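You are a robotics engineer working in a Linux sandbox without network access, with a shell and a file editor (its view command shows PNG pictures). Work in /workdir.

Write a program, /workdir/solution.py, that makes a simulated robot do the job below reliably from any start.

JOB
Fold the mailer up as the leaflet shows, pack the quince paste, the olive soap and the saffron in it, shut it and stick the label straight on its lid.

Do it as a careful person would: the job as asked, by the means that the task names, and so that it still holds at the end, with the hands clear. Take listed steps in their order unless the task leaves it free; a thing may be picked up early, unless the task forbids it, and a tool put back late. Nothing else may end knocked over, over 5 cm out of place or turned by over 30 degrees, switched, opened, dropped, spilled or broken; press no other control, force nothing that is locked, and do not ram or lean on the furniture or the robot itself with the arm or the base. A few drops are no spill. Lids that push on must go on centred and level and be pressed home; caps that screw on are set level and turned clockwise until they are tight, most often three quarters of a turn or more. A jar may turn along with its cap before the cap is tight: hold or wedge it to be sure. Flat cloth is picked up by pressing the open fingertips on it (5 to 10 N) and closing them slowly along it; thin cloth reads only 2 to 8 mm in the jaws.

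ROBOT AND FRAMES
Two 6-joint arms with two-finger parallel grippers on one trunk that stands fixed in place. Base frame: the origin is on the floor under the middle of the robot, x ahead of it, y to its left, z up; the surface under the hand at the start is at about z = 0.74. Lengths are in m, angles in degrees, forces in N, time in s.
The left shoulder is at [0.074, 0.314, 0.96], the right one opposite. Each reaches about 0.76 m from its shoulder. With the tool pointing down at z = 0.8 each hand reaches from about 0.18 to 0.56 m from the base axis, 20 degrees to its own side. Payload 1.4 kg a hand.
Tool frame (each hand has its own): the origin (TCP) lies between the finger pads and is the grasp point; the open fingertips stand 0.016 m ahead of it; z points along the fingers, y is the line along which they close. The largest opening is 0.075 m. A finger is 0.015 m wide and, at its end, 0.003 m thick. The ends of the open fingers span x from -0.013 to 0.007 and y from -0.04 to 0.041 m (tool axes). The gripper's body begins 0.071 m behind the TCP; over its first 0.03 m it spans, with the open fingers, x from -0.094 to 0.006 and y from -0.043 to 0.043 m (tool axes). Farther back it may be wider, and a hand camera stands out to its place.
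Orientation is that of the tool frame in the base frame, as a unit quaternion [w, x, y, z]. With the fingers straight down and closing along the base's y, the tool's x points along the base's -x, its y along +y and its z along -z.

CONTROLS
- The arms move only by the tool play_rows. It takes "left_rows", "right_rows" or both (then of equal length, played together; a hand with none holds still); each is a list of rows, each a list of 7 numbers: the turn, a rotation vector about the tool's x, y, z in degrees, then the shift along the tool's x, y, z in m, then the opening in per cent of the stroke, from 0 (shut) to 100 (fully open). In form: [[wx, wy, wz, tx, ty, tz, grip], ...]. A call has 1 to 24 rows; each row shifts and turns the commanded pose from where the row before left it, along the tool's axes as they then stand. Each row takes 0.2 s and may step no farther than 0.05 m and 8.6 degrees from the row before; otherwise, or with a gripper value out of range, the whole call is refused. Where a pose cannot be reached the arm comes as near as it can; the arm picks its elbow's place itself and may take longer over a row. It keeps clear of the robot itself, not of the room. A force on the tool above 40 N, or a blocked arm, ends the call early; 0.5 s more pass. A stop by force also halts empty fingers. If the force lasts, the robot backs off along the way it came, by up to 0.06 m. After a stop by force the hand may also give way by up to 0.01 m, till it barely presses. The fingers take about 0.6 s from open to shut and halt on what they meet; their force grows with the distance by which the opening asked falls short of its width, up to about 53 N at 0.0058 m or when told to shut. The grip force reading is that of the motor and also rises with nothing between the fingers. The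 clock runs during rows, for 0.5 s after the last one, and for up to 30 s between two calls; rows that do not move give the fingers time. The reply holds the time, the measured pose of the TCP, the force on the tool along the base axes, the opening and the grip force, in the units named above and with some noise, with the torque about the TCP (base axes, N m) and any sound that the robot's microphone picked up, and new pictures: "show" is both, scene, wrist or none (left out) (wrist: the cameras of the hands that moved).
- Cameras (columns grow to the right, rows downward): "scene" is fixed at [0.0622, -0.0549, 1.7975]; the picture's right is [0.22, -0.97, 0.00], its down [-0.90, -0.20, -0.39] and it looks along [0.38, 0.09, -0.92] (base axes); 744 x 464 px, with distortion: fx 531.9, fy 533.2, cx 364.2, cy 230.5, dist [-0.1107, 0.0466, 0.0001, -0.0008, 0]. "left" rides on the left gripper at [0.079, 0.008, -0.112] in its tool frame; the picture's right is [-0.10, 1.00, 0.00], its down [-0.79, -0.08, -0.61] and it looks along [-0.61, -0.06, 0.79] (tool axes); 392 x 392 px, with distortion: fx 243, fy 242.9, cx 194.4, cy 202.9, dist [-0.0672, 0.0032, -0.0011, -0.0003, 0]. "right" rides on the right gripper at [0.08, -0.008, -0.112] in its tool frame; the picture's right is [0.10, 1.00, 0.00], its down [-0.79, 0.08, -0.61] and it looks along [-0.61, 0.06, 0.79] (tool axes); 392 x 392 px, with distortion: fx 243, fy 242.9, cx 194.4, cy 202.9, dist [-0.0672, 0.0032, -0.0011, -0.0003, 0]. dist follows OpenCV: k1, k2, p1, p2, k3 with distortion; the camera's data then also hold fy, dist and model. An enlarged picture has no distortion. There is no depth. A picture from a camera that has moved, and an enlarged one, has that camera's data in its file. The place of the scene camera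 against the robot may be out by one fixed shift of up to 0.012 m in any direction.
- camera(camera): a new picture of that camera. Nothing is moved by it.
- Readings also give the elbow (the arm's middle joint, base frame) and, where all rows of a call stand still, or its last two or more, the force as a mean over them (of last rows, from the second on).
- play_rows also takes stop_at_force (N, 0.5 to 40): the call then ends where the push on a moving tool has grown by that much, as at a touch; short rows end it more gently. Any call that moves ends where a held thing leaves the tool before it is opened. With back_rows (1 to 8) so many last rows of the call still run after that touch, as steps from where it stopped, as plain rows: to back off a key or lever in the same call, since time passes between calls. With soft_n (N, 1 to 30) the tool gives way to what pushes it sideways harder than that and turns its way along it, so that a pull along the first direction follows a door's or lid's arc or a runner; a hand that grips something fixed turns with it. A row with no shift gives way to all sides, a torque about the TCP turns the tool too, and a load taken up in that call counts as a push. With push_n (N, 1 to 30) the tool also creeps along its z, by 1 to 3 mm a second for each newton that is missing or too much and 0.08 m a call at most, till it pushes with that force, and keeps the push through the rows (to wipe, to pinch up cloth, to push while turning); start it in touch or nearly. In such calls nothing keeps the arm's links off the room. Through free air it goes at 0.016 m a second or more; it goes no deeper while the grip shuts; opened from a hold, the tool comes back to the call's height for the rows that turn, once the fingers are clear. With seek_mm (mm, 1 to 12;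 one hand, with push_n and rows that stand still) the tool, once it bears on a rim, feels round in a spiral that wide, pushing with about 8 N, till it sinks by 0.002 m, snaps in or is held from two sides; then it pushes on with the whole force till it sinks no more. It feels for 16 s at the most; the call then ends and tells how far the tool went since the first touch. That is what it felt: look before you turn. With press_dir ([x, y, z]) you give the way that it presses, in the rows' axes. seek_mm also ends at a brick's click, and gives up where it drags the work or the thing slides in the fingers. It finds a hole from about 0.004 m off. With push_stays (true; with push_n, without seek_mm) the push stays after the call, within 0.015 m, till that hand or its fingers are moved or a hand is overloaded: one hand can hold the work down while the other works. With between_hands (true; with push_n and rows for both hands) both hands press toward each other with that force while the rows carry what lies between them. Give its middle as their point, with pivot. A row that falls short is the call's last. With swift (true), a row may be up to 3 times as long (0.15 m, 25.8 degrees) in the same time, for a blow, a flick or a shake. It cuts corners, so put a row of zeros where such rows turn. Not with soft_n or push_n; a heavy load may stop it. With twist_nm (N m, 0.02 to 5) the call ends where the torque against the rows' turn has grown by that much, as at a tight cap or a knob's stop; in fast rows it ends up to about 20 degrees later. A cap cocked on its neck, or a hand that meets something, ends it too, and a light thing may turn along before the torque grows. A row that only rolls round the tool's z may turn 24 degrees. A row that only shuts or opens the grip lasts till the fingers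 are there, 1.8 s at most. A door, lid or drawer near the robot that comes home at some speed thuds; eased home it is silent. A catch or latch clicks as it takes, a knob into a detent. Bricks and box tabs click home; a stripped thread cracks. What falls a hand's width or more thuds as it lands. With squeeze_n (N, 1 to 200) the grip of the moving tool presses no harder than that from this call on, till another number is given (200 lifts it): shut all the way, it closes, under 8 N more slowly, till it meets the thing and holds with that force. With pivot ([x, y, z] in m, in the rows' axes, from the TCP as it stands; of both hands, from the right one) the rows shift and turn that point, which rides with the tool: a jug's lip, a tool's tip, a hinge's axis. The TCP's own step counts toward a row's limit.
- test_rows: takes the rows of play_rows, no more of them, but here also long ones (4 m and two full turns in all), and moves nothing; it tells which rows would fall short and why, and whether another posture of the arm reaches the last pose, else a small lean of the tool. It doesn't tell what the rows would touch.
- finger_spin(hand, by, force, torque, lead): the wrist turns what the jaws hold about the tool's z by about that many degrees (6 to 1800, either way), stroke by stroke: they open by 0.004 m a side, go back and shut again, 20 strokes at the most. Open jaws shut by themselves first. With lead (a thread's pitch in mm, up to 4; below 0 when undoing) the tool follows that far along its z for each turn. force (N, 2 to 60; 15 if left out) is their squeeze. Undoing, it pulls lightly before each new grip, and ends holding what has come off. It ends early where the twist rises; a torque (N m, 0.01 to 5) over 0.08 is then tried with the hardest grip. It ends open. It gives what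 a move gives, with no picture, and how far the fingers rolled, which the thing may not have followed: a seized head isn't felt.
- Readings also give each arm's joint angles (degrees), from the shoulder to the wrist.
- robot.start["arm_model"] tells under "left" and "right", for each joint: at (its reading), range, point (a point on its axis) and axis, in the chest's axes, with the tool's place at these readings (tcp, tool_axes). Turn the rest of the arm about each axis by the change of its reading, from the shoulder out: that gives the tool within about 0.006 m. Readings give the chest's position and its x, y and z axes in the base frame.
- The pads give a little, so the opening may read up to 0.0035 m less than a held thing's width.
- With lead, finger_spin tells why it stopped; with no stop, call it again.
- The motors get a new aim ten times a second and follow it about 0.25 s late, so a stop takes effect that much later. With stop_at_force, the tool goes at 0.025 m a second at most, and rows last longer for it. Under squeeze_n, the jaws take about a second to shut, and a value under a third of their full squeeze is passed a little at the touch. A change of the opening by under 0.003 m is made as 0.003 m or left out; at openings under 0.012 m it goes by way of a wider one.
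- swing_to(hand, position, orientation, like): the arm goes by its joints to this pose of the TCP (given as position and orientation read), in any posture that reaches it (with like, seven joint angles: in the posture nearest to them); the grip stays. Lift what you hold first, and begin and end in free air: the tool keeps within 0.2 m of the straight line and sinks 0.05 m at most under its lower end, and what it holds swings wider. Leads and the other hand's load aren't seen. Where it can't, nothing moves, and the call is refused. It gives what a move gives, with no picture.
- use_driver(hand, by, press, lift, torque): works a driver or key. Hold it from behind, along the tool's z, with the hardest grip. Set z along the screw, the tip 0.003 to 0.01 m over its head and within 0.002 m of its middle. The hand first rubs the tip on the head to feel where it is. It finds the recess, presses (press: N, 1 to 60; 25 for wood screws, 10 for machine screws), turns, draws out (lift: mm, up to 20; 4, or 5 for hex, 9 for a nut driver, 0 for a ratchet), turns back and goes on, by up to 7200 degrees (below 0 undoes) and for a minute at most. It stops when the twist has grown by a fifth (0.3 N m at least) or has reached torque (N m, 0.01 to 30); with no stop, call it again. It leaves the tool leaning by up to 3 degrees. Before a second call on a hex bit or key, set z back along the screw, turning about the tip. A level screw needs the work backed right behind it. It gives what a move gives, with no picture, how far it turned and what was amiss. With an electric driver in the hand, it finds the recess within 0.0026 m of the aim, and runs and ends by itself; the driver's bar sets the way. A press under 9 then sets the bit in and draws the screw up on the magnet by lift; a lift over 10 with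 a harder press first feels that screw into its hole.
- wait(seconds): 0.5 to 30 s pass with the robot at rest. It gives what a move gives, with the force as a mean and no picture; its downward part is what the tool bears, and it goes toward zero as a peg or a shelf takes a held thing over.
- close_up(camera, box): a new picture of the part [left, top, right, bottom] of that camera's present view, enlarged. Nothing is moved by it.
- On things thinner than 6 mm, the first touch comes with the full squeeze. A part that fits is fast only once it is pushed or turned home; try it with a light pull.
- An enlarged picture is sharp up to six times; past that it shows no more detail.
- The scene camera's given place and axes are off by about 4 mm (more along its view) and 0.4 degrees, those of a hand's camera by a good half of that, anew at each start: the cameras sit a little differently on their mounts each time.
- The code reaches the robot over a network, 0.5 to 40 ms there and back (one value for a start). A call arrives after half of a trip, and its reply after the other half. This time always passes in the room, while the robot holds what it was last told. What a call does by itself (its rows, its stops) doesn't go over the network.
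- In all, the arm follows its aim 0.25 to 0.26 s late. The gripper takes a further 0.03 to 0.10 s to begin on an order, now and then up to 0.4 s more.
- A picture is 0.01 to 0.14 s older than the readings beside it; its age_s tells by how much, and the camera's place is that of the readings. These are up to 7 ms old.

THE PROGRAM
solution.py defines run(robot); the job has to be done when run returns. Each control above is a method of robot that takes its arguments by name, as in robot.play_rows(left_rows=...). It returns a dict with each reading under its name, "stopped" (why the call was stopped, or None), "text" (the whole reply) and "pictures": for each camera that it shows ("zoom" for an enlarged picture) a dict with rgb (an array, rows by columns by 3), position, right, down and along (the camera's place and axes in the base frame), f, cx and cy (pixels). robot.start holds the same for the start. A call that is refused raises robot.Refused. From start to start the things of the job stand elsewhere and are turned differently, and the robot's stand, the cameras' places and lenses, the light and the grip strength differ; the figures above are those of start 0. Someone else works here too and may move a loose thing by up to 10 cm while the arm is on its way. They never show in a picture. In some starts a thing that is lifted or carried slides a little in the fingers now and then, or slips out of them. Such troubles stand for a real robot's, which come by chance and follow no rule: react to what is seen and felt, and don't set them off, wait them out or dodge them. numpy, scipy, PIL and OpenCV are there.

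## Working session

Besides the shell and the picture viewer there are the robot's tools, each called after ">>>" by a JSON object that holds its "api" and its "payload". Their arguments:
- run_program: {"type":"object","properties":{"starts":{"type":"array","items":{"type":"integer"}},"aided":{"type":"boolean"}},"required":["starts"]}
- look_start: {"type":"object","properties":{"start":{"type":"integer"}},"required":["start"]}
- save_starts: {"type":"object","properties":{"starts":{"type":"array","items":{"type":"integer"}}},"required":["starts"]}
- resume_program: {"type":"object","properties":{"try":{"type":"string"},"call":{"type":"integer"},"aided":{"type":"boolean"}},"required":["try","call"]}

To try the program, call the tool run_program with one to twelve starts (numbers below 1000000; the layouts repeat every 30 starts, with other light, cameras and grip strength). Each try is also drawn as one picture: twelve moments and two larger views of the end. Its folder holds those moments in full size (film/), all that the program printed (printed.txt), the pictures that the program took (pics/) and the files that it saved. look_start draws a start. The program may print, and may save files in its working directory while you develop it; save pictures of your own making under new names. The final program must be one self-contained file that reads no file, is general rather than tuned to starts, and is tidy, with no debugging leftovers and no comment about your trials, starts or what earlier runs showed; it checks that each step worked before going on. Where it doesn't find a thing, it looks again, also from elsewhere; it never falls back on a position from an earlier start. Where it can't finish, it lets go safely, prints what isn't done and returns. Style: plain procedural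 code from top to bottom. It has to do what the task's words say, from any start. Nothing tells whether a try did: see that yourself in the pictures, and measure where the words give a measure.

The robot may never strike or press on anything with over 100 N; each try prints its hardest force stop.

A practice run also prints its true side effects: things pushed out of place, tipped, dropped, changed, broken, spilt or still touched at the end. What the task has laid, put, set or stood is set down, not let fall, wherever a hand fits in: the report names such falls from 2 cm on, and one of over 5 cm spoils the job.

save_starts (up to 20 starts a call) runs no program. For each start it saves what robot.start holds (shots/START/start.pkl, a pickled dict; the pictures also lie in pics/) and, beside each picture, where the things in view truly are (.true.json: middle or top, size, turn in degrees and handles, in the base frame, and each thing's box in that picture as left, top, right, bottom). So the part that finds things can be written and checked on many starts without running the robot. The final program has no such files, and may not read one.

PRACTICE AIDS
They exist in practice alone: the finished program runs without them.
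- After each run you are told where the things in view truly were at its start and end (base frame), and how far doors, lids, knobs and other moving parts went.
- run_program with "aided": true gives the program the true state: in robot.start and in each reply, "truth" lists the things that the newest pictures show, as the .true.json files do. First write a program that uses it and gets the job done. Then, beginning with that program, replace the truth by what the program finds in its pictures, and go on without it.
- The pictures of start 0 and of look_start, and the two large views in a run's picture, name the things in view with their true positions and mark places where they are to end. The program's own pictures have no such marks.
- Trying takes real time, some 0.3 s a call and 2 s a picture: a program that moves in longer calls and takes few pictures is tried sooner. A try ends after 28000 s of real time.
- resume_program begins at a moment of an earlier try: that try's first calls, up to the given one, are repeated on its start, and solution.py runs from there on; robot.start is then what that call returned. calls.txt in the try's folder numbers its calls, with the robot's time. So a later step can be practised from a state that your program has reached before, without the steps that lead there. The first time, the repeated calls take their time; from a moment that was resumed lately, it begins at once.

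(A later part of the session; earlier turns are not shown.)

```bash
cd /workdir; cat src/6_fold.py
```

```text
# ---------------------------------------------------------------- laying the blank out

WORK_PLACE = level(0.41, 0.10, 0)
ROOM = cv2.distanceTransform(1 - blank_mask(0, 0.4, 0.002), cv2.DIST_L2, 5) * 0.002
FINGERS = np.array([(x, y, -d) for d in np.arange(0, 0.07, 0.002) for x in np.linspace(0.006, -0.008 - 0.67 * d, 5)
                    for y in np.array([-1, 1]) * np.interp(d, [0, 0.03, 0.07], [0.003, 0.007, 0.022])])


def next_place(obstacles):
    """Where one stroke should take the blank: on towards the work place, and clear of the obstacles."""
    def cost(goal):
        cells = [apply(np.linalg.inv(M), obstacles)[:, 1::-1] / 0.002 + 200 for M in between(S["M"], goal, 5)]
        room = np.array([ROOM[tuple(np.int32(np.clip(c, 0, 400)).T)].min() for c in cells])
        distance, angle = apart(goal, WORK_PLACE)
        return 4 * np.maximum(0.02 - room, 0).sum() + distance * np.interp(angle, [10, 40], [1, 0.4]) + 0.003 * angle
    yaw = yaw_of(S["M"])
    turns = np.clip(-yaw, -48, 48) * np.array([1, 0.6, 0.3, 0])
    goals = [level(x, y, yaw + turn) for x in np.arange(0.32, 0.48, 0.015) for y in np.arange(0.0, 0.21, 0.02)
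             for turn in turns]
    return min((goal for goal in goals if apart(S["M"], goal)[0] < 0.13), key=cost)


def drag(goal, force=8):
    """Slides and turns the blank with one fingertip of each hand pressed on it."""
    start, turn = S["M"], yaw_of(np.linalg.inv(S["M"]) @ goal)
    ahead, down, ways = np.clip(0.38 - min(start[0, 3], goal[0, 3]), 0, 0.05), [], []
    for hand in HANDS:
        spot = start[:3, :3].T @ rot(UP, 12 - turn / 2) @ [ahead, -0.095 * SIGN[hand], CARD / 2]
        points = np.array([apply(M, spot) for M in [start, *between(start, goal, 8)]])
        out = (points - shoulder(hand)) * [1, 1, 0]
        lean = max(0.1, 3 * (np.linalg.norm(out, axis=1).max() - 0.44))
        R = tool_axes(lean * unit(out.mean(0)) + 0.1 * SIGN[hand] * Y - UP, -X)
        down.append(resting(frame(R, points[0])))
        ways.append([(resting(frame(R, b)), force * (0.55 * start[:3, :3].T @ unit(b - a) - UP))
                     for a, b in zip(points, points[1:])])
    fly("left", *(raised(T, 0.04) for T in down), gap=0.0)
    go("left", *([T, (T, -force * UP)] for T in down))
    go("left", *ways, step=0.012, hold=2)
    go("left", *([aimed(hand), raised(aimed(hand), 0.04)] for hand in HANDS), step=0.02)
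    park()


def lay_out():
    """Brings the blank to the work place, its lid to the left, and refines the arms' calibration there."""
    obstacles = np.vstack([find_leaflet(), *(rim(*thing) for thing in S["things"].values())])
    find_blank()
    for _ in range(14):
        goal = next_place(obstacles)
        if np.all(np.less(apart(S["M"], goal), (0.015, 8))):
            break
        drag(goal)
        if find_blank() and np.all(np.less(apart(S["M"], WORK_PLACE), (0.03, 10))):
            break
    require(np.all(np.less(apart(S["M"], WORK_PLACE), (0.035, 10))), "the blank can't be brought to the work place")
    for hand in HANDS:
        sight(hand, VIEWS[3:])


# ---------------------------------------------------------------- the front and back walls

def press(hand, spot, pointing, force, via=(0, -0.02, 0.06), camera=-X):
    """Holds the card down with the shut fingers."""
    T = resting(at(spot, pointing, camera))
    fly(hand, shifted(T, via), gap=0.0)
    go(hand, [raised(T, 0.01), T, (raised(T, -0.001), -force * UP)], step=0.015)


def unpress(hand, via=(0, -0.02, 0.07)):
    T = aimed(hand)
    go(hand, [T, raised(T, 0.012), shifted(T, via)], step=0.025)


def against(name, angles, spot, R):
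    """The pose in which the shut fingers just touch the panel's outer face at spot, and the way into that face."""
    F = panel_frames({**S["angles"], **angles})[name]
    points = FINGERS @ (F[:3, :3].T @ R).T + [*spot, 0]
    depth = max(p[2] for p in points if within(name, p)) + CARD / 2
    return S["M"] @ frame(R, apply(F, [*spot, -depth])), F[:3, 2]


def sweep(name, spot, keys, axes, step=8):
    """A way that pushes a panel round its crease; each key is its angle, the force and what `axes` takes."""
    keys, way = np.array(keys, float), []
    for a, b in zip(keys, keys[1:]):
        for angle, force, *attitude in np.linspace(a, b, int(abs(b[0] - a[0]) / step) + 2)[bool(way):]:
            T, inward = against(name, {name: angle}, spot, axes(*attitude))
            way.append((T, force * inward))
    return way


def break_crease(name, along, length, hand="left", angle=55):
    """Lifts a flat flap: one finger pins its crease, the other grips its edge, and the hand rolls over."""
    _, point, axis, _ = PANELS[name]
    out, crease = np.cross(UP, axis), point + along * X
    pointing, arm = -UP - 0.05 * out, S[hand]
    inner = -np.sign(tool_axes(pointing, -X)[:, 1] @ out)

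    def astride(gap, height):
        return finger(at(crease + (gap / 2 - 0.0005) * out + height * UP, pointing, -X), x=-0.001)

    def rolled(degrees):
        load = np.interp(degrees, [20, 45], [1, 0.55]) * (-22 * UP - out)
        return turned(astride(length, 0), crease - 0.002 * out, axis, degrees), load
    wide = min(length + 0.011, STROKE)
    fly(hand, astride(wide - 0.007, 0.03), gap=wide)
    arm["contact"] = np.array([-0.001, 0, 0])
    low = astride(wide - 0.007, 0)
    go(hand, [raised(low, 0.007), raised(low, 0.003), low, (low, -UP), (low, -12 * UP)])
    arm["contact"] = np.array([-0.001, inner * length / 4, 0])
    go(hand, (astride(length, 0), -14 * UP), gap=0.0, squeeze_n=8, hold=2)
    go(hand, rolled(0), squeeze_n=12, hold=2)
    arm["contact"] = np.array([-0.001, inner * (length / 2 + 0.002), 0])
    go(hand, [rolled(b) for b in (0, 3, 6, 9, 12, 14)])
    go(hand, [rolled(b) for b in (14, 14, 17, 20, 23, 26, 30, *np.linspace(35, angle, 4))], squeeze_n=18, hold=3)
    go(hand, turned(astride(length + 0.008, 0.003), crease, axis, angle), gap=STROKE, squeeze_n=200, hold=1)
    arm["contact"] = np.zeros(3)
    fly(hand, turned(astride(length + 0.008, 0.06), crease, axis, angle / 2))
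    stand_by()


def fold(name, usual, least, action, tries=3):
    """Repeats the action till the crease is seen to rest at the least angle; `usual` is where it is looked for."""
    for _ in range(tries):
        if S["angles"].setdefault(name, 0) < least:
            action()
            see({name: usual})
    require(S["angles"][name] >= least, f"the {name} doesn't stay folded")


def lift_flaps():
    """Leaves the front wall and the tuck flap standing off the table, so that a finger can get under them."""
    fold("front", 22, 15, lambda: break_crease("front", -0.045, 0.0643), tries=5)
    fold("tuck", 20, 14, lambda: break_crease("tuck", 0.0, 0.0589), tries=5)


def behind_back(radius, angle, force, inward=0.0, steep=0.55):
    """The left fingers at this radius and angle from the back wall's crease, pushing round it."""
    r = rot(X, angle) @ Y
    return at([0.02, 0.054, 0] + radius * r, [0.4, -0.75, -steep], -X), force * np.cross(X, r) - inward * r


def tuck_grip(back, tuck, radius=0.033, lid=0.0):
    """The left hand's pose that pinches the tuck flap from its free edge."""
    F = panel_frames({"back": back, "lid": lid, "tuck": tuck})["tuck"]
    return S["M"] @ F @ frame(tool_axes([0.5, -0.87, 0], -X), [-0.015, 0.2237 + radius, 0])


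def pinch_tuck():
    back, lid, tuck = (S["angles"].get(name, 0.0) for name in ("back", "lid", "tuck"))
    end = tuck_grip(back, 30, lid=lid)
    way = [frame(end[:3, :3], tuck_grip(back, tuck, radius, lid)[:3, 3]) for radius in (0.095, 0.07, 0.052)]
    fly("left", raised(way[0], 0.015), gap=0.026)
    go("left", [way[0], way[1], (way[2], NO_FORCE, 0.026), (end, NO_FORCE, 0.018)], hold=1)
    go("left", end, gap=0.0, squeeze_n=200, hold=1)
    require(opening("left") > 0.001, "the tuck flap is not between the fingers")


def raise_back():
    """Draws the tuck flap up and pulls the lid taut by it, so that only the back wall's crease gives."""
    def drawn(angle, pull=0.0, bend=0.0, gap=0.0):
        r = rot(X, angle) @ Y
        return tuck_grip(angle, np.interp(angle, [0, 60], [30, 5])), pull * r + bend * np.cross(X, r), gap
    start = max(S["angles"].get("back", 0.0) + 0.6 * S["angles"].get("lid", 0.0), 0.0)
    press("right", (-0.02, 0.025, CARD / 2), [0.15, 0.4, -0.9], 20)
    pinch_tuck()
    go("left", [drawn(start, 3), drawn(start + 4, 5, 0.5), *(drawn(a, 5, 1.7) for a in np.linspace(start + 12, 102, 10))],
       (aimed("right"), -20 * UP - 2 * Y), step=0.016, hold=3)
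    require(opening("left") > 0.001, "the tuck flap has left the fingers")
    go("left", [drawn(90, 1, 0.7), drawn(75, 0, 0.3), drawn(55)], step=0.025)
    go("left", [drawn(55, gap=0.02)] * 2 + [backed(drawn(55)[0], 0.045)], step=0.02)
    S["angles"].update(back=52, lid=0, tuck=15)


def crease_back():
    """Bends the back wall far over, so that it springs back to upright."""
    fly("left", behind_back(0.25, 33, 0, 0, 0.4)[0], gap=0.0)
    go("left", [behind_back(0.14, 28, 0, 0, 0.3), behind_back(0.054, 36, 0, 0, 0.3)], step=0.025)
    if S["right"]["push"].any():
        unpress("right", (0, -0.03, 0.02))
    else:
        fly("right", at([-0.04, -0.06, 0.09], [0.45, 0.7, -0.63], -X))
    press("right", (-0.04, -0.03, CARD / 2), [0.45, 0.7, -0.63], 14, (0, -0.005, 0.02))
    go("left", [behind_back(*key) for key in ((0.054, 80, 2.5, 1, 0.4), (0.054, 100, 4.5, 1, 0.55), (0.055, 115, 4.5, 1, 0.8),
                                              (0.055, 125, 4.5, 1, 0.8), (0.055, 132, 4.5, 1, 0.8))])
    go("left", [behind_back(0.057, 138, 8, 1, 0.8), behind_back(0.057, 147, 16, -2, 0.9)], (aimed("right"), -6 * UP),
       step=0.004, hold=3)
    for force in (20, 24, 28):
        go("left", behind_back(0.057, 150, force, -3, 0.9), hold=5)
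        if fingertip("left")[2] < 0.027:
            break
    pause(4)
    go("left", [behind_back(0.055, angle, force, 0, 0.7)
                for angle, force in ((140, 4), (125, 2), (110, 1), (95, 0), (80, 0), (70, 0))], step=0.012)
    go("left", backed(aimed("left"), 0.08), step=0.03)
    unpress("right")
    stand_by()


def fold_back_wall():
    S["angles"] = {"back": 0, "lid": 0, **S["angles"]}
    if S["angles"]["back"] < 42:
        if S["angles"]["back"] + S["angles"]["lid"] < 8:
            lift_flaps()
        raise_back()
    crease_back()
    see({"back": 88, "lid": -12, "tuck": 15, "left back ear": -35, "right back ear": -35})
    require(S["angles"]["back"] > 65, "the back wall doesn't stay up")


def pass_the_lid():
    """Takes the left hand over the upright lid if it is behind it."""
    if fingertip("left")[1] > 0.12:
        fly("left", [at([-0.1, 0.22, 0.27], [0.5, -0.2, -0.8], -X), at([-0.1, -0.01, 0.25], [0.5, 0, -0.8], -X)])


def push_front_wall(top=148):
    """Holds the floor down and bends the front wall far over, so that it springs back to upright."""
    def way(keys, step=8):
        return sweep("front", (0.05, -0.108), keys, lambda y, z: tool_axes([0.1, y, z], -X), step)
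    start, steep, flat = S["angles"]["front"], (0.57, -0.82), (0.75, -0.66)
    pass_the_lid()
    press("left", (-0.035, 0.018, CARD / 2), [0.4, 0.08, -0.85], 22)
    rising = way([(start, 0, *steep), (start + 20, 3.5, *steep), (max(70, start + 30), 4.5, *steep), (133, 4.5, *flat)], 6)
    fly("right", shifted(rising[0][0], [0, -0.015, 0.05]), gap=0.0)
    go("right", [shifted(rising[0][0], -0.014 * Y), rising[0][0]], step=0.012)
    go("right", rising)
    go("right", way([(133, 4.5, *flat), (140, 9, *flat), (top, 18, *flat)], 4), (aimed("left"), -10 * UP), hold=3)
    pause(3)
    go("right", way([(top, 14, *flat), (138, 4, *flat), (100, 0, *flat), (65, 0, *flat)], 15), step=0.012)
    go("right", backed(aimed("right"), 0.07), step=0.03)
    unpress("left", (0, -0.02, 0.1))
    fly("left", at([-0.13, -0.01, 0.26], [0.5, 0, -0.8], -X), standby("right"), hold=1)


def fold_front_wall():
    S["angles"].update({"left front ear": -28, "right front ear": -28})
    fold("front", 86, 68, push_front_wall, tries=2)


# ---------------------------------------------------------------- holding and carrying the mailer

def pinch(hand, x=0.055, lean=0.6, wall=88, height=0.036):
    """Takes hold of the front wall, which the hand will keep at the angle `wall` once the mailer is set down."""
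    s = SIGN[hand]

    def grip(angle):
        return panel_frames({"front": angle})["front"] @ frame(tool_axes([-s * lean, 1, 0], s * X), [s * x, -0.054 - height, 0])
    loose = grip(S["angles"]["front"])
    fly(hand, shifted(S["M"] @ loose, [0, -0.007, 0.06]), gap=0.034)
    go(hand, S["M"] @ loose, step=0.015)
    go(hand, S["M"] @ loose, gap=0.0, squeeze_n=200, hold=1)
    require(opening(hand) > 0.001, "the front wall is not between the fingers")
    S["held"], S["angles"]["front"] = (hand, loose, grip(wall)), wall


def follow():
    """Takes the mailer's pose from the hand that holds it."""
    hand, _, firm = S["held"]
    T = pose(hand)
    yaw = yaw_of(T @ np.linalg.inv(firm))
    S["M"] = level(*(T[:3, 3] - rot(UP, yaw) @ firm[:3, 3])[:2], yaw)


def carry(goal, rise=0.01):
    """Carries the mailer just clear of the table and holds it down at the goal."""
    hand, loose, firm = S["held"]
    way = [raised(M @ loose, rise) for M in [S["M"], *between(S["M"], goal, 8)]]
    go(hand, [aimed(hand), *way, goal @ loose, (goal @ firm, -8 * UP)], step=0.015, turn=6, hold=1)
    require(opening(hand) > 0.001, "the mailer has left the fingers")
    follow()


def let_go():
    hand, _, firm = S["held"]
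    go(hand, S["M"] @ firm)
    go(hand, aimed(hand), gap=0.019, hold=1)
    go(hand, backed(aimed(hand), 0.06), step=0.025)
    S["held"] = None


def hand_over(hand, goal, **grip):
    """Lets the mailer go, looks where it stands, takes it with this hand and sets it down at the goal."""
    if S["held"]:
        let_go()
    stand_by()
    see()
    pinch(hand, **grip)
    carry(goal)


def turn_to_robot():
    pass_the_lid()
    pinch("left", 0.045, 0.35)
    carry(level(0.42, 0.15, -98))


# ---------------------------------------------------------------- the ears and the side walls

def leaning(s, outward, back, camera):
    """Tool axes for the mailer's side s: the hand leans outward and to the back; camera is that one's bearing."""
    mirror = np.array([s, 1, 1])
    return tool_axes(-mirror * [*np.tan(np.radians([outward, back])), 1], mirror * (rot(UP, camera) @ X))


def push_ear(hand, wall):
    """Bends an ear far in, so that it springs back to square."""
    s, name = SIGN[hand], f"{hand} {wall} ear"
    start = S["angles"][name]
    if wall == "back":
        spot, first = (0.124 * s, 0.071), (50, -5, 272) if start < 10 else (48, -30, 250)
        keys = [(20, 2, 52, -10, 260), (45, 2.3, 48, -30, 250), (65, 2.5, 45, -38, 250), (100, 2.6, 38, -48, 250),
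                (125, 2.7, 36, -50, 258), (155, 2.8, 30, -50, 268)]
    else:
        spot, first = (0.125 * s, -0.087), (34, -7, 330)
        keys = [(20, 2, *first), (65, 2.3, *first), (110, 2.3, *first), (150, 2.3, *first)]
    forth = [(start - 18, 0, *first), (start, 0, *first), *(key for key in keys if key[0] > start + 10)]
    back = [keys[-1], *((angle, 0, *attitude) for angle, _, *attitude in keys[-2::-1] if angle > 60)]
    way = sweep(name, spot, forth, lambda *attitude: leaning(s, *attitude))
    fly(hand, shifted(backed(way[0][0], 0.035), [0.01 * s, 0, 0.03]), gap=0.0)
    go(hand, way[0][0], step=0.02)
    go(hand, way, step=0.01, feel=hand)
    pause(2)
    go(hand, sweep(name, spot, back, lambda *attitude: leaning(s, *attitude), 15), step=0.015)
    go(hand, backed(aimed(hand), 0.06), step=0.03)
    fly(hand, standby(hand), hold=1)


def fold_ears(hand):
    ears = [f"{hand} {wall} ear" for wall in ("back", "front")]
    see({ear: S["angles"][ear] for ear in ears})
    for ear in ears:
        fold(ear, 87, 66, lambda: push_ear(hand, ear.split()[1]), tries=2)


def stand_back_wall_up(hand):
    """Draws the lid forward by its wing; the back wall has to be upright for a side to close over its ear."""
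    s, start = SIGN[hand], np.clip(S["angles"]["back"] + S["angles"]["lid"] / 2 - 12, 60, 72)
    way = [against(f"{hand} wing", {"back": angle, "lid": -10}, (0.127 * s, 0.178), leaning(s, 54, -18, 284))[0]
           for angle in np.linspace(start, 90, 5)]
    fly(hand, shifted(way[0], [0.035 * s, 0, 0.02]), gap=0.0)
    go(hand, way, step=0.015, hold=1)
    go(hand, [way[0], shifted(way[0], [0.035 * s, 0, 0.02])], step=0.012)


def roll_side(hand):
    """Tips the mailer to get under its side flap, pushes that up, and rolls it in over the ears with open jaws."""
    s, (holder, loose, firm) = SIGN[hand], S["held"]

    def tip(x, z, lean, force=(0, 0), gap=0.0, y=-0.008):
        R = leaning(s, lean, np.interp(lean, [15, 45], [-26, -15]), np.interp(lean, [40, 48], [270, 290]))
        T = finger(S["M"] @ frame(R, [s * x, y, z]), y=-np.sign(R[0, 1]) * s * gap / 2)
        return T, np.array([s * force[0], 0, force[1]]), gap

    def circling(centre, radius, angle, lean, force, gap=0.0, back=0.0):
        c, d = cos_sin(angle)
        return tip(centre[0] + radius * c, centre[1] + radius * d, lean, (-force * d - back, force * c), gap)

    def rolled(angle, lean, back=4):
        radius = np.interp(angle, [160, 220], [0.04, 0.046])
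        gap = (0.008 - radius * cos_sin(angle)[0]) / cos_sin(lean)[0]
        return circling((0.088, 0.067), radius, angle, lean, 4, min(gap, STROKE), back)

    def tipped(angle):
        return turned(S["M"] @ firm, -0.093 * s * X, -s * Y, angle), -6 * UP
    outer, top, inner = (S["angles"].setdefault(f"{hand} {part}", 0) for part in ("outer", "top", "inner"))
    rising = [((0.093, 0), 0.104, angle, lean, 1.2, gap)
              for angle, lean, gap in ((38, 48, 0), (50, 48, 0), (62, 48, 0), (72, 47, 0.03), (82, 45, 0.06), (92, 44, STROKE))]
    over = [((0.089, 0.067), 0.04, angle, 44, force, STROKE) for angle, force in ((105, 2), (120, 3), (135, 3.5), (150, 4))]
    if top + inner > 70:
        rising, over = [], [((0.089 + out, 0.067 + out / 3), 0.04, 150, 44, 0, STROKE) for out in (0.06, 0.03)] + over[-1:]
        fly(hand, raised(circling(*over[0])[0], 0.03), gap=STROKE)
    elif outer > 28:
        fly(hand, tip(0.26, 0.04, 48)[0], gap=0.0)
        go(hand, tip(0.195, 0.025, 48), step=0.015)
    else:
        fly(hand, tip(0.24, 0.046, 48, y=-0.022)[0], gap=0.0)
        go(holder, [tipped(angle) for angle in (0, 5, 10, 16)], step=0.015, hold=1)
        go(hand, tip(0.198, 0.042, 48, y=-0.015), step=0.015)
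        go(hand, [tip(0.194, 0.046, 48, (0, 0.5)), tip(0.192, 0.05, 48, (0, 1)), tip(0.19, 0.053, 48, (-0.5, 1.2)),
                  tip(0.187, 0.055, 48, (-0.5, 1.2))],
           [tipped(11), tipped(7), tipped(3), (S["M"] @ firm, s * X - 10 * UP)], step=0.003)
    follow()
    rising, over = ([circling(*key) for key in keys] for keys in (rising, over))
    go(hand, rising + over, (S["M"] @ firm, 2 * s * X - 11 * UP), step=0.006, feel=hand)
    go(hand, [rolled(*key) for key in ((162, 44, 1), (174, 42, 2), (186, 38, 3), (198, 31), (210, 24), (222, 16), (235, 8, 3))],
       step=0.005)


def clicked(side):
    """Whether a click has been heard since the rolling of this side began."""
    return S["clicks"] > S[side].get("clicks", np.inf)


def latch_side(hand):
    """Squeezes the rolled side upright, then draws it down in a light grip till its tabs click into their slots."""
    s = SIGN[hand]

    def jaws(z, force, gap, lean=0):
        place = [s * (0.0947 - max(gap, 0.01) / 2), -0.008, z]
        return S["M"] @ frame(leaning(s, lean, -26, 270), place), -s * X * (gap > 0.015) - force * UP, gap
    go(hand, jaws(0.014, 2, 0.037), (aimed(OTHER[hand]), -12 * UP), step=0.004, hold=1, squeeze_n=200)
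    pause(3)
    moves = [([jaws(0.015, -0.5, gap)], 200) for gap in np.arange(0.0305, 0.014, -0.0031)]
    for lean in (0, -8) * 5:
        moves += [([jaws(0.017, 0, 0)] * 3, 200), ([jaws(0.017, 0, 0.014)] * 2 + [jaws(0.034, 0, 0.014)], 200),
                  ([jaws(0.034, 0, 0)] * 4 + [jaws(0.034, 4, 0), jaws(0.018, 5, 0, lean)], 4)]
    for way, squeeze in moves:
        if not clicked(hand):
            go(hand, way, step=0.003, hold=1, squeeze_n=squeeze)
    free = jaws(0.02, 0, 0)[0]
    go(hand, [(free, NO_FORCE, 0.026)] * 3 + [raised(free, 0.072)], step=0.025, squeeze_n=200)
    fly(hand, standby(hand), hold=1)
    require(clicked(hand), f"the {hand} side's tabs don't click")


def fold_side(hand, goal, **grip):
    """Folds the ears of one side in and rolls the side over them, while the other hand holds the mailer at the goal."""
    if not clicked(hand):
        hand_over(OTHER[hand], goal, **grip)
        if S["angles"].get(f"{hand} outer", 0) < 28:
            fold_ears(hand)
        stand_back_wall_up(hand)
        S[hand]["clicks"] = S["clicks"]
        roll_side(hand)
        S["angles"].update({f"{hand} outer": 52, f"{hand} top": 54, f"{hand} inner": 62})
        latch_side(hand)
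    S["latched"].append(hand)
    S["angles"].update({"back": 90, "front": 90, f"{hand} front ear": 90, f"{hand} back ear": 90,
                        f"{hand} outer": 90, f"{hand} top": 80, f"{hand} inner": 99})


def fold_right_side():
    fold_side("right", level(0.42, 0.15, -98))


def fold_left_side():
    fold_side("left", level(0.42, 0.11, -86), x=0.045, wall=90)
```

```bash
cd /workdir; cat src/7_close.py; cat dev2/hooks.py; cat /tmp/g; cat dev2/ed.py
```

```text
# ---------------------------------------------------------------- packing and shutting

LID_HINGE = np.array([0.053, 0.065])
LID_LENGTH = 0.1047


def pack_cartons():
    """The quince paste pushes the soap over to the left, and the saffron pushes both."""
    hand_over("right", level(0.40, 0.10, -92), x=0.045, wall=90)
    let_go()
    park()
    for name, xs in zip(CARTONS, ((-0.032,), (0.026, 0.002), (0.052, 0.045))):
        if not inside(name):
            S["things"].update({"mailer": (S["M"], (0.19, 0.115, 0.066)),
                                "lid": (S["M"] @ shift(0.075 * Y), (0.28, 0.04, 0.23))})
            pack(name, xs)


def lid_frame(panel, **angles):
    """Where the flat blank's frame lies for the lid or a flap of it, the back wall being upright."""
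    return S["M"] @ panel_frames({**S["angles"], "back": 91, **angles})[panel]


def wing_axes(hand):
    s, (c, d) = SIGN[hand], cos_sin(50)
    return tool_axes([-s * d, -c, 0], s * X)


def break_wing(hand):
    """Pinches a wing and rolls it in: while its crease is whole, a push would rather bend the lid."""
    wing = f"{hand} wing"

    def grip(angle):
        return lid_frame(wing, **{wing: angle}) @ frame(wing_axes(hand), [0.114 * SIGN[hand], 0.17, 0])
    start = S["angles"][wing]
    fly(hand, backed(grip(start), 0.06), gap=0.036)
    go(hand, grip(start), step=0.02)
    go(hand, grip(start), gap=0.0, squeeze_n=200, hold=1)
    require(opening(hand) > 0.001, f"the {wing} is not between the fingers")
    go(hand, [grip(angle) for angle in np.linspace(start, 72, 7)[1:]], turn=6, hold=3)
    go(hand, [grip(55), grip(38)], turn=7)
    go(hand, [(grip(38), NO_FORCE, 0.03)] * 2 + [backed(grip(38), 0.055)], step=0.02)


def push_wing(hand):
    """Pushes a wing in with one finger and squeezes it flat on the lid, so that it springs back to square."""
    s, held, lid, R = SIGN[hand], aimed(OTHER[hand]), lid_frame("lid"), wing_axes(hand)

    def tip(angle, gap, force=0.0):
        (c, d), radius = cos_sin(angle), np.interp(angle, [60, 90], [0.04, 0.042])
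        depth = radius * d + np.interp(angle, [0, 20, 50, 90, 140], [-0.005, 0.004, 0.002, 0.001, 0.004])
        point = [s * (0.0865 + radius * c + 0.0015 * d), np.interp(angle, [40, 80], [0.166, 0.176]), depth - gap / 2]
        return lid @ frame(R, point), S["M"][:3, :3].T @ lid[:3, :3] @ [-s * force * d, 0, force * c], gap
    if S["angles"][f"{hand} wing"] < 25:
        break_wing(hand)
    start = tip(0, 0.03)[0]
    fly(hand, shifted(backed(start, 0.03), [0.01 * s, 0, 0.02]), gap=0.03)
    go(hand, start, (held, -16 * UP), step=0.02)
    go(hand, [tip(25, 0.045), tip(45, 0.06, 1.2), *(tip(angle, 0.07, 1.9) for angle in (58, 72, 85, 100, 115, 130))],
       feel=hand)
    go(hand, [tip(140, 0.056, 1.5), (lid @ frame(R, [0.046 * s, 0.178, 0.005]), -s * X, 0.0)], step=0.003, hold=3,
       squeeze_n=200)
    pause(3)
    go(hand, [tip(140, 0.056)] + [tip(angle, 0.07) for angle in (120, 100, 80)])
    go(hand, shifted(backed(aimed(hand), 0.04), [0.02 * s, 0, 0.02]), (held, -8 * UP), step=0.03)
    fly(hand, standby(hand), hold=1)


def fold_wings():
    for hand, goal, grip in (("left", level(0.41, 0.07, -78), dict(x=0.045)),
                             ("right", level(0.41, 0.10, -98), dict(x=0.04, lean=1.1, height=0.045))):
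        if S["angles"].get(f"{hand} wing", 0) < 86:
            hand_over(OTHER[hand], goal, wall=89.5, **grip)
            see()
            fold(f"{hand} wing", 98, 86, lambda: push_wing(hand), tries=2)


def on_tuck(lid, tuck, x=0.04, radius=0.038):
    """The right hand's pose that pinches the tuck flap from its right corner."""
    c, d = cos_sin(42)
    return lid_frame("tuck", lid=lid, tuck=tuck) @ frame(tool_axes([-d, -c, 0], X), [x, 0.2237 + radius, 0])


def bend_tuck():
    """Pinches the tuck flap and rolls it in past square; the right hand keeps it there."""
    lid, tuck = S["angles"]["lid"], S["angles"]["tuck"] + 3
    start = on_tuck(lid, tuck)
    fly("right", backed(start, 0.07), gap=0.052)
    go("right", start, step=0.02)
    go("right", start, gap=0.0, squeeze_n=200, hold=1)
    require(opening("right") > 0.001, "the tuck flap is not between the fingers")
    go("right", [(on_tuck(np.interp(t, [0, 0.7], [lid, -21]), tuck + t * (108 - tuck)), min(3 * t, 1) * (2 * Y - 6 * UP))
                 for t in np.linspace(0, 1, 13)[1:]], step=0.01, turn=6)


def ridge_axes(lid):
    return leaning(-1, 45, np.interp(lid, [-20, 0, 25, 50, 62, 80, 90], [10, 7, -6, -22, -25, 0, 5]), 0)


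def astride_ridge(lid, tuck, radius, force, extra=0.0):
    """The left jaws over the ridge of lid and tuck flap: one finger on the flap at this radius, one behind the lid."""
    m, n, R = np.array(cos_sin(lid)), np.array(cos_sin(lid + tuck)), ridge_axes(lid)
    p = LID_HINGE + LID_LENGTH * np.array([-m[1], m[0]]) + radius * np.array([-n[1], n[0]]) + CARD / 2 * n
    gap = min(((LID_HINGE - p) @ m + CARD / 2) / abs(R[1:, 1] @ m) + extra, STROKE)
    return finger(S["M"] @ frame(R, [-0.012, *p]), 0.006, -np.sign(R[1, 1]) * gap / 2), np.array([0, *force]), gap


def on_lid(lid, force, gap=0.044):
    """The left hand's rear finger on the lid near the ridge."""
    m, R = np.array(cos_sin(lid)), ridge_axes(lid)
    p = LID_HINGE + (LID_LENGTH - 0.033) * np.array([-m[1], m[0]]) + CARD / 2 * m
    return finger(S["M"] @ frame(R, [-0.012, *p]), 0.006, np.sign(R[1, 1]) * gap / 2), -force * UP, gap


def take_over_tuck():
    """The left jaws come down over the ridge and keep the flap bent, and the right hand leaves."""
    first = astride_ridge(-17, 106, 0.047, (0, 0), 0.016)
    fly("left", [S["M"] @ frame(leaning(-1, 40, -12, 0), [-0.1, -0.02, 0.2]), shifted(first[0], [-0.03, 0, 0.025])], gap=0.068)
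    go("left", [first, astride_ridge(-17, 110, 0.047, (0.2, -4), 0.008)])
    go("right", aimed("right"))
    go("right", aimed("right"), gap=0.012, hold=1)
    go("right", [on_tuck(-21, 105, 0.05, 0.07), on_tuck(-21, 95, 0.08, 0.085)], step=0.015)
    fly("right", standby("right"))


def lower_lid():
    """Swings the lid down till the tuck flap is inside the front wall, and presses it home."""
    go("left", [astride_ridge(*key) for key in (
        (-10, 114, 0.047, (0.5, -4.8), 0.002), (0, 114, 0.047, (0.6, -4.6)), (12, 114, 0.047, (0.6, -4.5)),
        (25, 114, 0.047, (1, -4.5)), (38, 114, 0.047, (1.2, -4.2)), (50, 114, 0.047, (1.5, -4)),
        (56, 114, 0.046, (1.5, -4)), (63, 114, 0.044, (1.5, -4.2)))], step=0.005, hold=1)
    go("left", [on_lid(72, 4.5), on_lid(80, 4.5), on_lid(90, 5)], step=0.004)
    go("left", on_lid(90, 10), hold=5)
    end = on_lid(90, 0)[0]
    go("left", [end, raised(end, 0.01), shifted(end, [0, -0.02, 0.09])])
    stand_by()


def shut_lid():
    if S["held"] and S["held"][0] == "left":
        carry(level(0.41, 0.10, -90))
    else:
        hand_over("left", level(0.41, 0.10, -90), x=0.04, lean=1.1, wall=89.5, height=0.045)
    see()
    bend_tuck()
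    let_go()
    take_over_tuck()
    lower_lid()
    S["angles"]["tuck"] = 88
    see({"lid": 88})
    require(S["angles"]["lid"] > 84, "the lid doesn't stay shut")


# ---------------------------------------------------------------- the label

LABEL_PLACE = np.array([0.019, 0.0, 0.064])


def label_grip(pitch, turn):
    """The hand's pose on the label's free end, in the label's frame: the jaws' plane is pitched, the hand turned in it."""
    return frame(rot(X, -pitch) @ rot(UP, turn) @ tool_axes(Y, X), [0, -0.029, 0.003])


def laying(turn, slope, pitch, height=0.0):
    """The hand's pose with the label's far end over its place on the lid and its near end raised by the slope."""
    far = LABEL_PLACE + [0, 0.042, height]
    return S["M"] @ frame(label_grip(pitch, turn)[:3, :3], far + rot(X, -slope) @ (-0.071 * Y))


def label_near(L, least):
    """The label's pose if the scene camera shows that share of it near L, else None."""
    seen = fit_thing("label", scene_of(apply(L, corners(SIZES["label"])), 0.04), L, least)
    return seen and seen[0]


def take_label():
    """Pinches the end that overhangs the feeder and peels the label off; returns the hand's turn on it."""
    L = find("label")
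    grips = [(pitch, turn) for pitch in (30, 40, 50) for turn in (-15, 0, -25, 15)]

    def awkwardness(grip):
        way = [L @ shift([0, -back, up]) @ label_grip(*grip) for back, up in ((0.02, 0.1), (0.03, 0.03), (0, 0), (0, 0.11))]
        miss = max(best_joints("right", T)[1] for T in (*way, laying(grip[1], 8, 30)))
        return max(miss, 0.5), not fits("right", way[2], 0.03, but=["label", "feeder"])
    pitch, turn = min(grips, key=awkwardness)

    def moved(back, up):
        return L @ shift([0, -back, up]) @ label_grip(pitch, turn)
    fly("right", [moved(0.02, 0.1), moved(0.03, 0.03)], gap=0.034)
    go("right", [moved(0.022, 0), moved(0, 0)], step=0.01, hold=1)
    go("right", moved(0, 0), gap=0.0, squeeze_n=15, hold=2)
    go("right", [moved(-0.003, 0.012), moved(-0.008, 0.03), moved(-0.01, 0.055)], step=0.004)
    go("right", moved(0, 0.11), step=0.015)
    fly("right", laying(turn, 30, 30, 0.05))
    require(label_near(L, 0.75) is None, "the label stays on its feeder")
    return turn


def lay_label(turn):
    """Lays the label down from its far end on; the left hand keeps it there while the right slides off the glue."""
    go("right", laying(turn, 30, 30, 0.015), hold=3)
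    drooping = hinge(-0.029 * Y, X, -4)
    due = S["M"] @ shift(LABEL_PLACE + [0, 0.042, 0.015]) @ hinge(0 * X, X, -30) @ shift(-0.042 * Y) @ drooping
    seen, mend = label_near(due, 0.55), np.eye(4)
    if seen is not None:
        flat = level(*due[:2, 3], yaw_of(due))
        error = np.linalg.inv(flat) @ seen
        mend = flat @ level(-error[0, 3], 0, -yaw_of(error), 0) @ np.linalg.inv(flat)
    go("right", mend @ laying(turn, 30, 30, 0.008), hold=1)
    go("right", [mend @ laying(turn, slope, max(slope, 26)) for slope in (30, 20, 12, 8)], step=0.004, hold=1)
    press("left", LABEL_PLACE + 0.016 * Y, [0.6, -0.25, -0.8], 7, (0, 0, 0.04), camera=0.3 * Y - X)
    end = aimed("right")
    go("right", end, gap=0.006, hold=2)
    go("right", [shifted(end, [0, -0.016, 0.002]), shifted(end, [0, -0.026, 0.004])], step=0.004)
    go("right", [shifted(end, [0, -0.028, 0.03]), shifted(end, [0.1, -0.01, 0.06])], step=0.02)
    fly("right", parked("right"))
    unpress("left", (0, 0, 0.025))


def press_label():
    """Dabs the label down along its whole length."""
    def over(y, height):
        return finger(at(LABEL_PLACE + [0, y, height], [0.05, 0.25, -1], -Y), x=0.006)
    fly("left", over(0.012, 0.02), gap=0.03)
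    for y in (0.012, -0.001, -0.013, -0.025, -0.037, 0.025, 0.037):
        go("left", [over(y, 0.008), over(y, 0.002), over(y, 0), *[(over(y, -0.001), -8 * UP)] * 3, over(y, 0), over(y, 0.008)],
           step=0.012)
    go("left", over(0, 0.05), step=0.02)
    park()


def stick_label():
    place = S["M"] @ shift(LABEL_PLACE)
    park()
    if label_near(place, 0.6) is None:
        lay_label(take_label())
    press_label()
    seen = label_near(place, 0.6)
    if seen is None:
        fly("left", standby("left"), hold=1)
        seen, _ = fit_thing("label", snapshot("left"), place, 0.6) or (None, None)
        park()
    require(seen is not None, "the label is not on the lid")
    require(apart(seen, place)[1] < 6, "the label is askew")


# ================= development hooks
import re as _re, sys as _sys, pickle as _pk, traceback as _tb, time as _time, functools as _ft
D = dict(mis=-1, n=0, truth={}, gauge=np.eye(4), log=[], shots=[], cheat=False, depth=0, fresh=[])
_NAMES = {"front wall": "front", "back wall": "back", "lid": "lid", "tuck flap": "tuck"}
for _s in HANDS:
    for _a, _b in (("front ear", "front ear"), ("back ear", "back ear"), ("lid wing", "wing"), ("outer wall", "outer"), ("wall top", "top"), ("inner wall", "inner")):
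        _NAMES[f"{_s} {_a}"] = f"{_s} {_b}"
def _short(k): return ''.join(w[0] for w in k.split()).upper() if ' ' in k else k[:2]
def say(*a): print(*a, file=D['out'])
def true_angles(): return {_NAMES[k[7:]]: t["now"] for k, t in D["truth"].items() if "now" in t and k[7:] in _NAMES}
def true_pose(name="mailer"):
    t = D["truth"].get(name)
    if t is None: return None
    z = TABLE + CARD / 2 if name == "mailer" else t["centre"][2] - t["size"][2] / 2
    return D["gauge"] @ level(*t["centre"][:2], t["yaw"], z)
def fmt(T): return 'None' if T is None else f"({T[0,3]*1000:.0f},{T[1,3]*1000:.0f},{yaw_of(T):.1f})"
def off(A, B):
    if A is None or B is None: return '-'
    E = np.linalg.inv(B) @ A
    return f"[{E[0,3]*1000:.1f},{E[1,3]*1000:.1f},{yaw_of(E):.1f}]"
def state():
    M = true_pose()
    return f"M{fmt(M)} t{D['truth'].get('mailer',{}).get('tilt')} mine{off(S['M'], M)} " + ' '.join(f"{_short(k)}{v:.0f}" for k, v in sorted(true_angles().items()) if abs(v) > 1.5)
_call = call
def call(name, **kw):
    r = _call(name, **kw)
    D["n"] += 1
    if name == "test_rows":
        if "fall short" in r["text"]: say(f"  ?? {D['n']} {[f.name + ':' + str(f.lineno) for f in _tb.extract_stack()[-5:-2]]} " + _re.sub(r"(, \d+)+ ", "..", r["text"])[:200])
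        return r
    if "truth" in r:
        D["truth"].update({t["name"]: t for t in r["truth"]}); D["fresh"] = [t["name"] for t in r["truth"]]
    stack = [f.name for f in _tb.extract_stack() if f.filename == say.__code__.co_filename and f.name not in ('call', 'drive', 'go', 'fly', 'wrapper', 'run', 'experiment', 'steps', '<lambda>', 'traced', 'attempt')]
    line = next((f.lineno for f in _tb.extract_stack()[::-1] if f.name == stack[-1]), 0) if stack else 0
    if "left_position" in r:
        Mi = np.linalg.inv(S["M"]); s = f"{D['n']} {r.get('time_s', 0):.0f}s {stack[-1] if stack else ''}:{line}"
        for h in HANDS:
            if h + "_rows" in kw:
                T, A = pose(h), aimed(h)
                s += f" |{h[0]} p{np.round(apply(Mi, T[:3, 3]) * 1000).astype(int).tolist()} e{np.round(Mi[:3, :3] @ (T[:3, 3] - A[:3, 3]) * 1000).astype(int).tolist()} F{np.round(Mi[:3, :3] @ r[h + '_ft_force']).astype(int).tolist()} g{r[h + '_opening'] * 1000:.0f}" + (f"/{r[h + '_grasp_force']:.0f}" if r[h + '_grasp_force'] > 2 else '')
        s = s.replace(', ', ',')
        if "truth" in r: s += ' |' + state()
        heard = [l for l in r["text"].splitlines() if "heard" in l.lower()]
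        if r.get("stopped") or "out of reach" in r["text"] or heard:
            note = f"  !! {D['n']} {stack[-1] if stack else ''}:{line} {r.get('stopped') or ''} {' '.join(heard)} " + ' '.join(l for l in r['text'].splitlines() if 'out of reach' in l)[:200]
            s += '\n' + note
            if "held thing" not in note: say(note[:260])
        print(s, file=D['calls'])
        D["log"].append(dict(n=D["n"], fn=stack, line=line, q={h: joints(h) for h in HANDS}, aim={h: S[h]["aim"] for h in HANDS}, gap={h: r[h + "_opening"] for h in HANDS},
                             F={h: r[h + "_ft_force"] for h in HANDS}, errors={h: S[h]["errors"] for h in HANDS}, M=S["M"], true=true_pose(), angles=true_angles(), mine=dict(S["angles"])))
    return r
_snapshot = snapshot
def snapshot(camera, box=None):
    pic = _snapshot(camera, box)
    stack = [f.name for f in _tb.extract_stack() if f.filename == say.__code__.co_filename and f.name not in ('wrapper', 'run', 'experiment', 'steps', '<lambda>', 'snapshot')]
    D["shots"].append(dict(n=D["n"], fn=stack, pic={k: (cv2.imencode('.png', v)[1] if k == 'rgb' else v) for k, v in pic.items() if k != 'log'}, truth=dict(D["truth"]), fresh=D["fresh"], gauge=D["gauge"],
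                           M=S["M"], angles=dict(S["angles"]), q={h: joints(h) for h in HANDS}, tip={h: pose(h) for h in HANDS}, gap={h: opening(h) for h in HANDS}, held=S["held"], ask=D.get("ask"),
                           things=dict(S["things"])))
    return pic
def checkpoint():
    _pk.dump(({k: v for k, v in S.items() if k != "robot" and k not in HANDS}, {h: {**S[h], "sightings": S[h]["sightings"] if not S["angles"] else []} for h in HANDS},
              {k: D[k] for k in ("n", "truth", "gauge")}), open(f"S{D['n']}.pkl", "wb"))
def _wrap(name, save):
    f = globals()[name]
    @_ft.wraps(f)
    def wrapper(*a, **kw):
        if save and not __import__('os').path.exists(f"S{D['n']}.pkl"): checkpoint()
        n0, t0 = D["n"], S["reply"].get("time_s", 0)
        args = ','.join(fmt(x) if isinstance(x, np.ndarray) and x.shape == (4, 4) else str(x) for x in a if not callable(x))
        D["depth"] += 1
        try:
            r = f(*a, **kw)
        except Trouble as e:
            say(f"{'.' * D['depth']}{name}({args}) @{n0}-{D['n']} TROUBLE {e} {state()}"); raise
        finally:
            D["depth"] -= 1
        extra = state()
        if name == "find": extra = f"{fmt(r)} off{off(r, true_pose(a[0]))}" + ('' if S["things"][a[0]][1] == SIZES[a[0]] else ' STANDS')
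        if name in ("pick", "shove", "stow"):
            t = D["truth"].get(a[0]); extra = f"{r} " + (f"{fmt(true_pose(a[0]))} in box{off(true_pose(a[0]), true_pose())} z{t['centre'][2]} t{t['tilt']}" if t else '')
        if name in ("take_label", "lay_label", "press_label"):
            t = D["truth"].get("label"); extra += f" label{off(true_pose('label'), true_pose())} z{t['foot_top_z']} t{t['tilt']}" if t else ''
        if name == "sight": extra = f"{len(S[a[0]]['sightings'])} views miss{np.round(calibrate(a[0]), 1)} err{np.round(S[a[0]]['errors'][:6], 1)} {np.round(S[a[0]]['errors'][6:9] * 1000)}"; args = a[0]
        say(f"{'.' * (D['depth'] + 1)}{name}({args}) @{n0}-{D['n']} {S['reply'].get('time_s', 0):.0f}s {extra}")
        return r
    globals()[name] = wrapper
_find_blank = find_blank
def find_blank():
    r = _find_blank()
    if "mailer" in D["truth"] and not D.get("gauged"):
        D["gauge"] = np.eye(4); D["gauge"] = S["M"] @ np.linalg.inv(true_pose()); D["gauged"] = True
    return r
_see = see
def see(creases={}, **kw):
    D["ask"] = dict(creases)
    n0 = len(D["shots"]); M0 = S["M"]
    if S["held"]: follow(); M0 = S["M"]
    held = S["held"]
    try: _see(creases)
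    finally:
        ta = true_angles()
        say('.' * (D['depth'] + 1) + f"see @{D['n']} {''.join(s['pic']['camera'][0] for s in D['shots'][n0:])} {off(M0, true_pose())}->{off(S['M'], true_pose())} m{D['mis']:.2f} " + ' '.join(f"{'*' * (k in creases)}{_short(k)}{v:.0f}/{ta.get(k, np.nan):.0f}" for k, v in S["angles"].items() if k in creases or abs(v - ta.get(k, v)) > 6))
    if D["cheat"]:
        S["M"] = true_pose(); S["M"] = level(*S["M"][:2, 3], yaw_of(S["M"])); S["held"] = held
        S["angles"].update({k: ta.get(k, v) for k, v in S["angles"].items()})
_mismatch = mismatch
def mismatch(*a):
    D["mis"] = _mismatch(*a); return D["mis"]
for _n in ("sight find shove pick drag break_crease raise_back crease_back push_front_wall pinch carry hand_over push_ear stand_back_wall_up roll_side latch_side "
           "withdraw stow pack push_wing bend_tuck take_over_tuck lower_lid take_label lay_label press_label").split():
    if _n in globals(): _wrap(_n, _n not in ("find", "sight", "pick"))
def steps(a=0, b=99, cheat=None):
    if cheat is not None: D["cheat"] = cheat
    for k, (step, name) in list(enumerate(STEPS))[a:b]:
        checkpoint(); say(f"== {k} {step.__name__} @{D['n']} {S['reply'].get('time_s', 0):.0f}s real {_time.time() - D['t0']:.0f}s cpu {_time.process_time():.0f}s")
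        def traced():
            try: step()
            except Trouble as e:
                say("FAIL", e, [f"{f.name}:{f.lineno}" for f in _tb.extract_tb(e.__traceback__) if f.name not in ('wrapper', 'traced', 'require')], f"@{D['n']}"); checkpoint()
                scene_of(apply(S["M"], corners([0.4, 0.4, 0.2])), 0); raise
        if not attempt(traced, D.get("tries", 3)): raise Trouble("gave up")
def run(robot):
    D.update(out=open("log.txt", "w", buffering=1), calls=open("calls_log.txt", "w", buffering=1), t0=_time.time(), n=0, log=[], shots=[], truth={}, gauge=np.eye(4), gauged=False)
    np.set_printoptions(precision=1, suppress=True)
    if not RESUME: begin(robot)
    else:
        S["robot"] = robot
        cands = [_pk.load(open(f"/workdir/runs/{a}/S{b}.pkl", "rb")) for a, b in zip(RESUME[::2], RESUME[1::2])]
        s, arms, d = min(cands, key=lambda c: np.abs(np.array(c[0]["reply"]["chest position"]) - robot.start.get("chest position", 0)).sum() * 1000 + sum(np.abs(np.array(c[0]["reply"][h + "_joint angles"]) - robot.start.get(h + "_joint angles", 0)).sum() for h in HANDS) + abs(c[0]["reply"]["time_s"] - robot.start.get("time_s", 0)))
        S.update({'clicks': 0, 'latched': [], **s}); S.update(arms); D.update(d, gauged=True)
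    try:
        experiment()
    except Trouble as e:
        say("TROUBLE", e, [f"{f.name}:{f.lineno}" for f in _tb.extract_tb(e.__traceback__) if f.name not in ('wrapper', 'run', 'experiment', 'steps', 'require')])
        try:
            scene_of(apply(S["M"], corners([0.4, 0.4, 0.2])), 0); [snapshot(h) for h in HANDS]
        except Exception: pass
    except Exception:
        say(_tb.format_exc()[-900:])
    finally:
        checkpoint(); say(f"== end @{D['n']} {S['reply'].get('time_s', 0):.0f}s real {_time.time() - D['t0']:.0f}s cpu {_time.process_time():.0f}s", state())
        _pk.dump(D["log"], open("log.pkl", "wb")); _pk.dump(D["shots"], open("shots.pkl", "wb"))
_drive = drive
def drive(paths, hold=0, **options):
    n = D.get("fine")
    if not n: return _drive(paths, hold, **options)
    total = max(map(len, paths.values()))
    for k in range(0, total, n):
        _drive({h: p[min(k, len(p) - 1):k + n] for h, p in paths.items()}, hold if k + n >= total else 0, **options)
_print = print
def print(*a, file=None):
    _print(*a, file=file) if file else _print('PRINT', str(a[0])[:150], file=D['out'])
def probe_limits(hand):
    q0 = np.array([-20.0 * SIGN[hand], 20, 90, 40, 80, 0]); out = []
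    def ok(q):
        qs = [*np.linspace(read_joints(hand), q0, 8)[1:], *np.linspace(q0, q, 17)[1:]]
        poses = [S[hand]["command"], *(chain(hand, q)[0] for q in qs)]
        moves = [np.linalg.inv(a) @ b for a, b in zip(poses, poses[1:])]
        t = call("test_rows", **{hand + "_rows": [[float(v) for v in (*rotvec(m[:3, :3]), *m[:3, 3], 100)] for m in moves]})["text"]
        return "fall short" not in t
    o = D['out']; D['out'] = open('/dev/null', 'w')
    for j, lim in ((3, 88), (5, 118), (5, -118), (4, 2), (2, 2)):
        a, b = q0[j], lim + 8 * np.sign(lim - q0[j])
        for _ in range(7):
            q = q0.copy(); q[j] = (a + b) / 2
            a, b = (q[j], b) if ok(q) else (a, q[j])
        out.append((j, round(a, 1)))
    D['out'] = o; say('limits', hand, out, S[hand]["errors"][:6])
#!/bin/bash
# /tmp/g run a b [sed-expr] : compact calls
awk -v a=$2 -v b=$3 '($1>=a && $1<=b)|| ($2>=a && $2<=b && $1=="!!")' /workdir/runs/$1/calls_log.txt | grep -v " pause:" | sed -E "s/ mine\S+//; s/ [0-9]+s ([a-z_]+):/ \1:/; ${4:-s/zzz//}" | cut -c1-${5:-190}
def edit(p,*pairs):
    p='/workdir/src/'+p if '/' not in p else p
    s=open(p).read()
    for a,b in pairs:
        if s.count(a)!=1: print('FAILED',p,s.count(a),repr(a[:70]))
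        else: s=s.replace(a,b)
    open(p,'w').write(s)
def cut(p,a,b,new):
    p='/workdir/src/'+p if '/' not in p else p
    s=open(p).read(); i=s.find(a); j=s.find(b,i+1) if b else len(s)
    if min(i,j)<0: print('FAILED cut',p,a,b)
    else: open(p,'w').write(s[:i]+new+s[j:])
```

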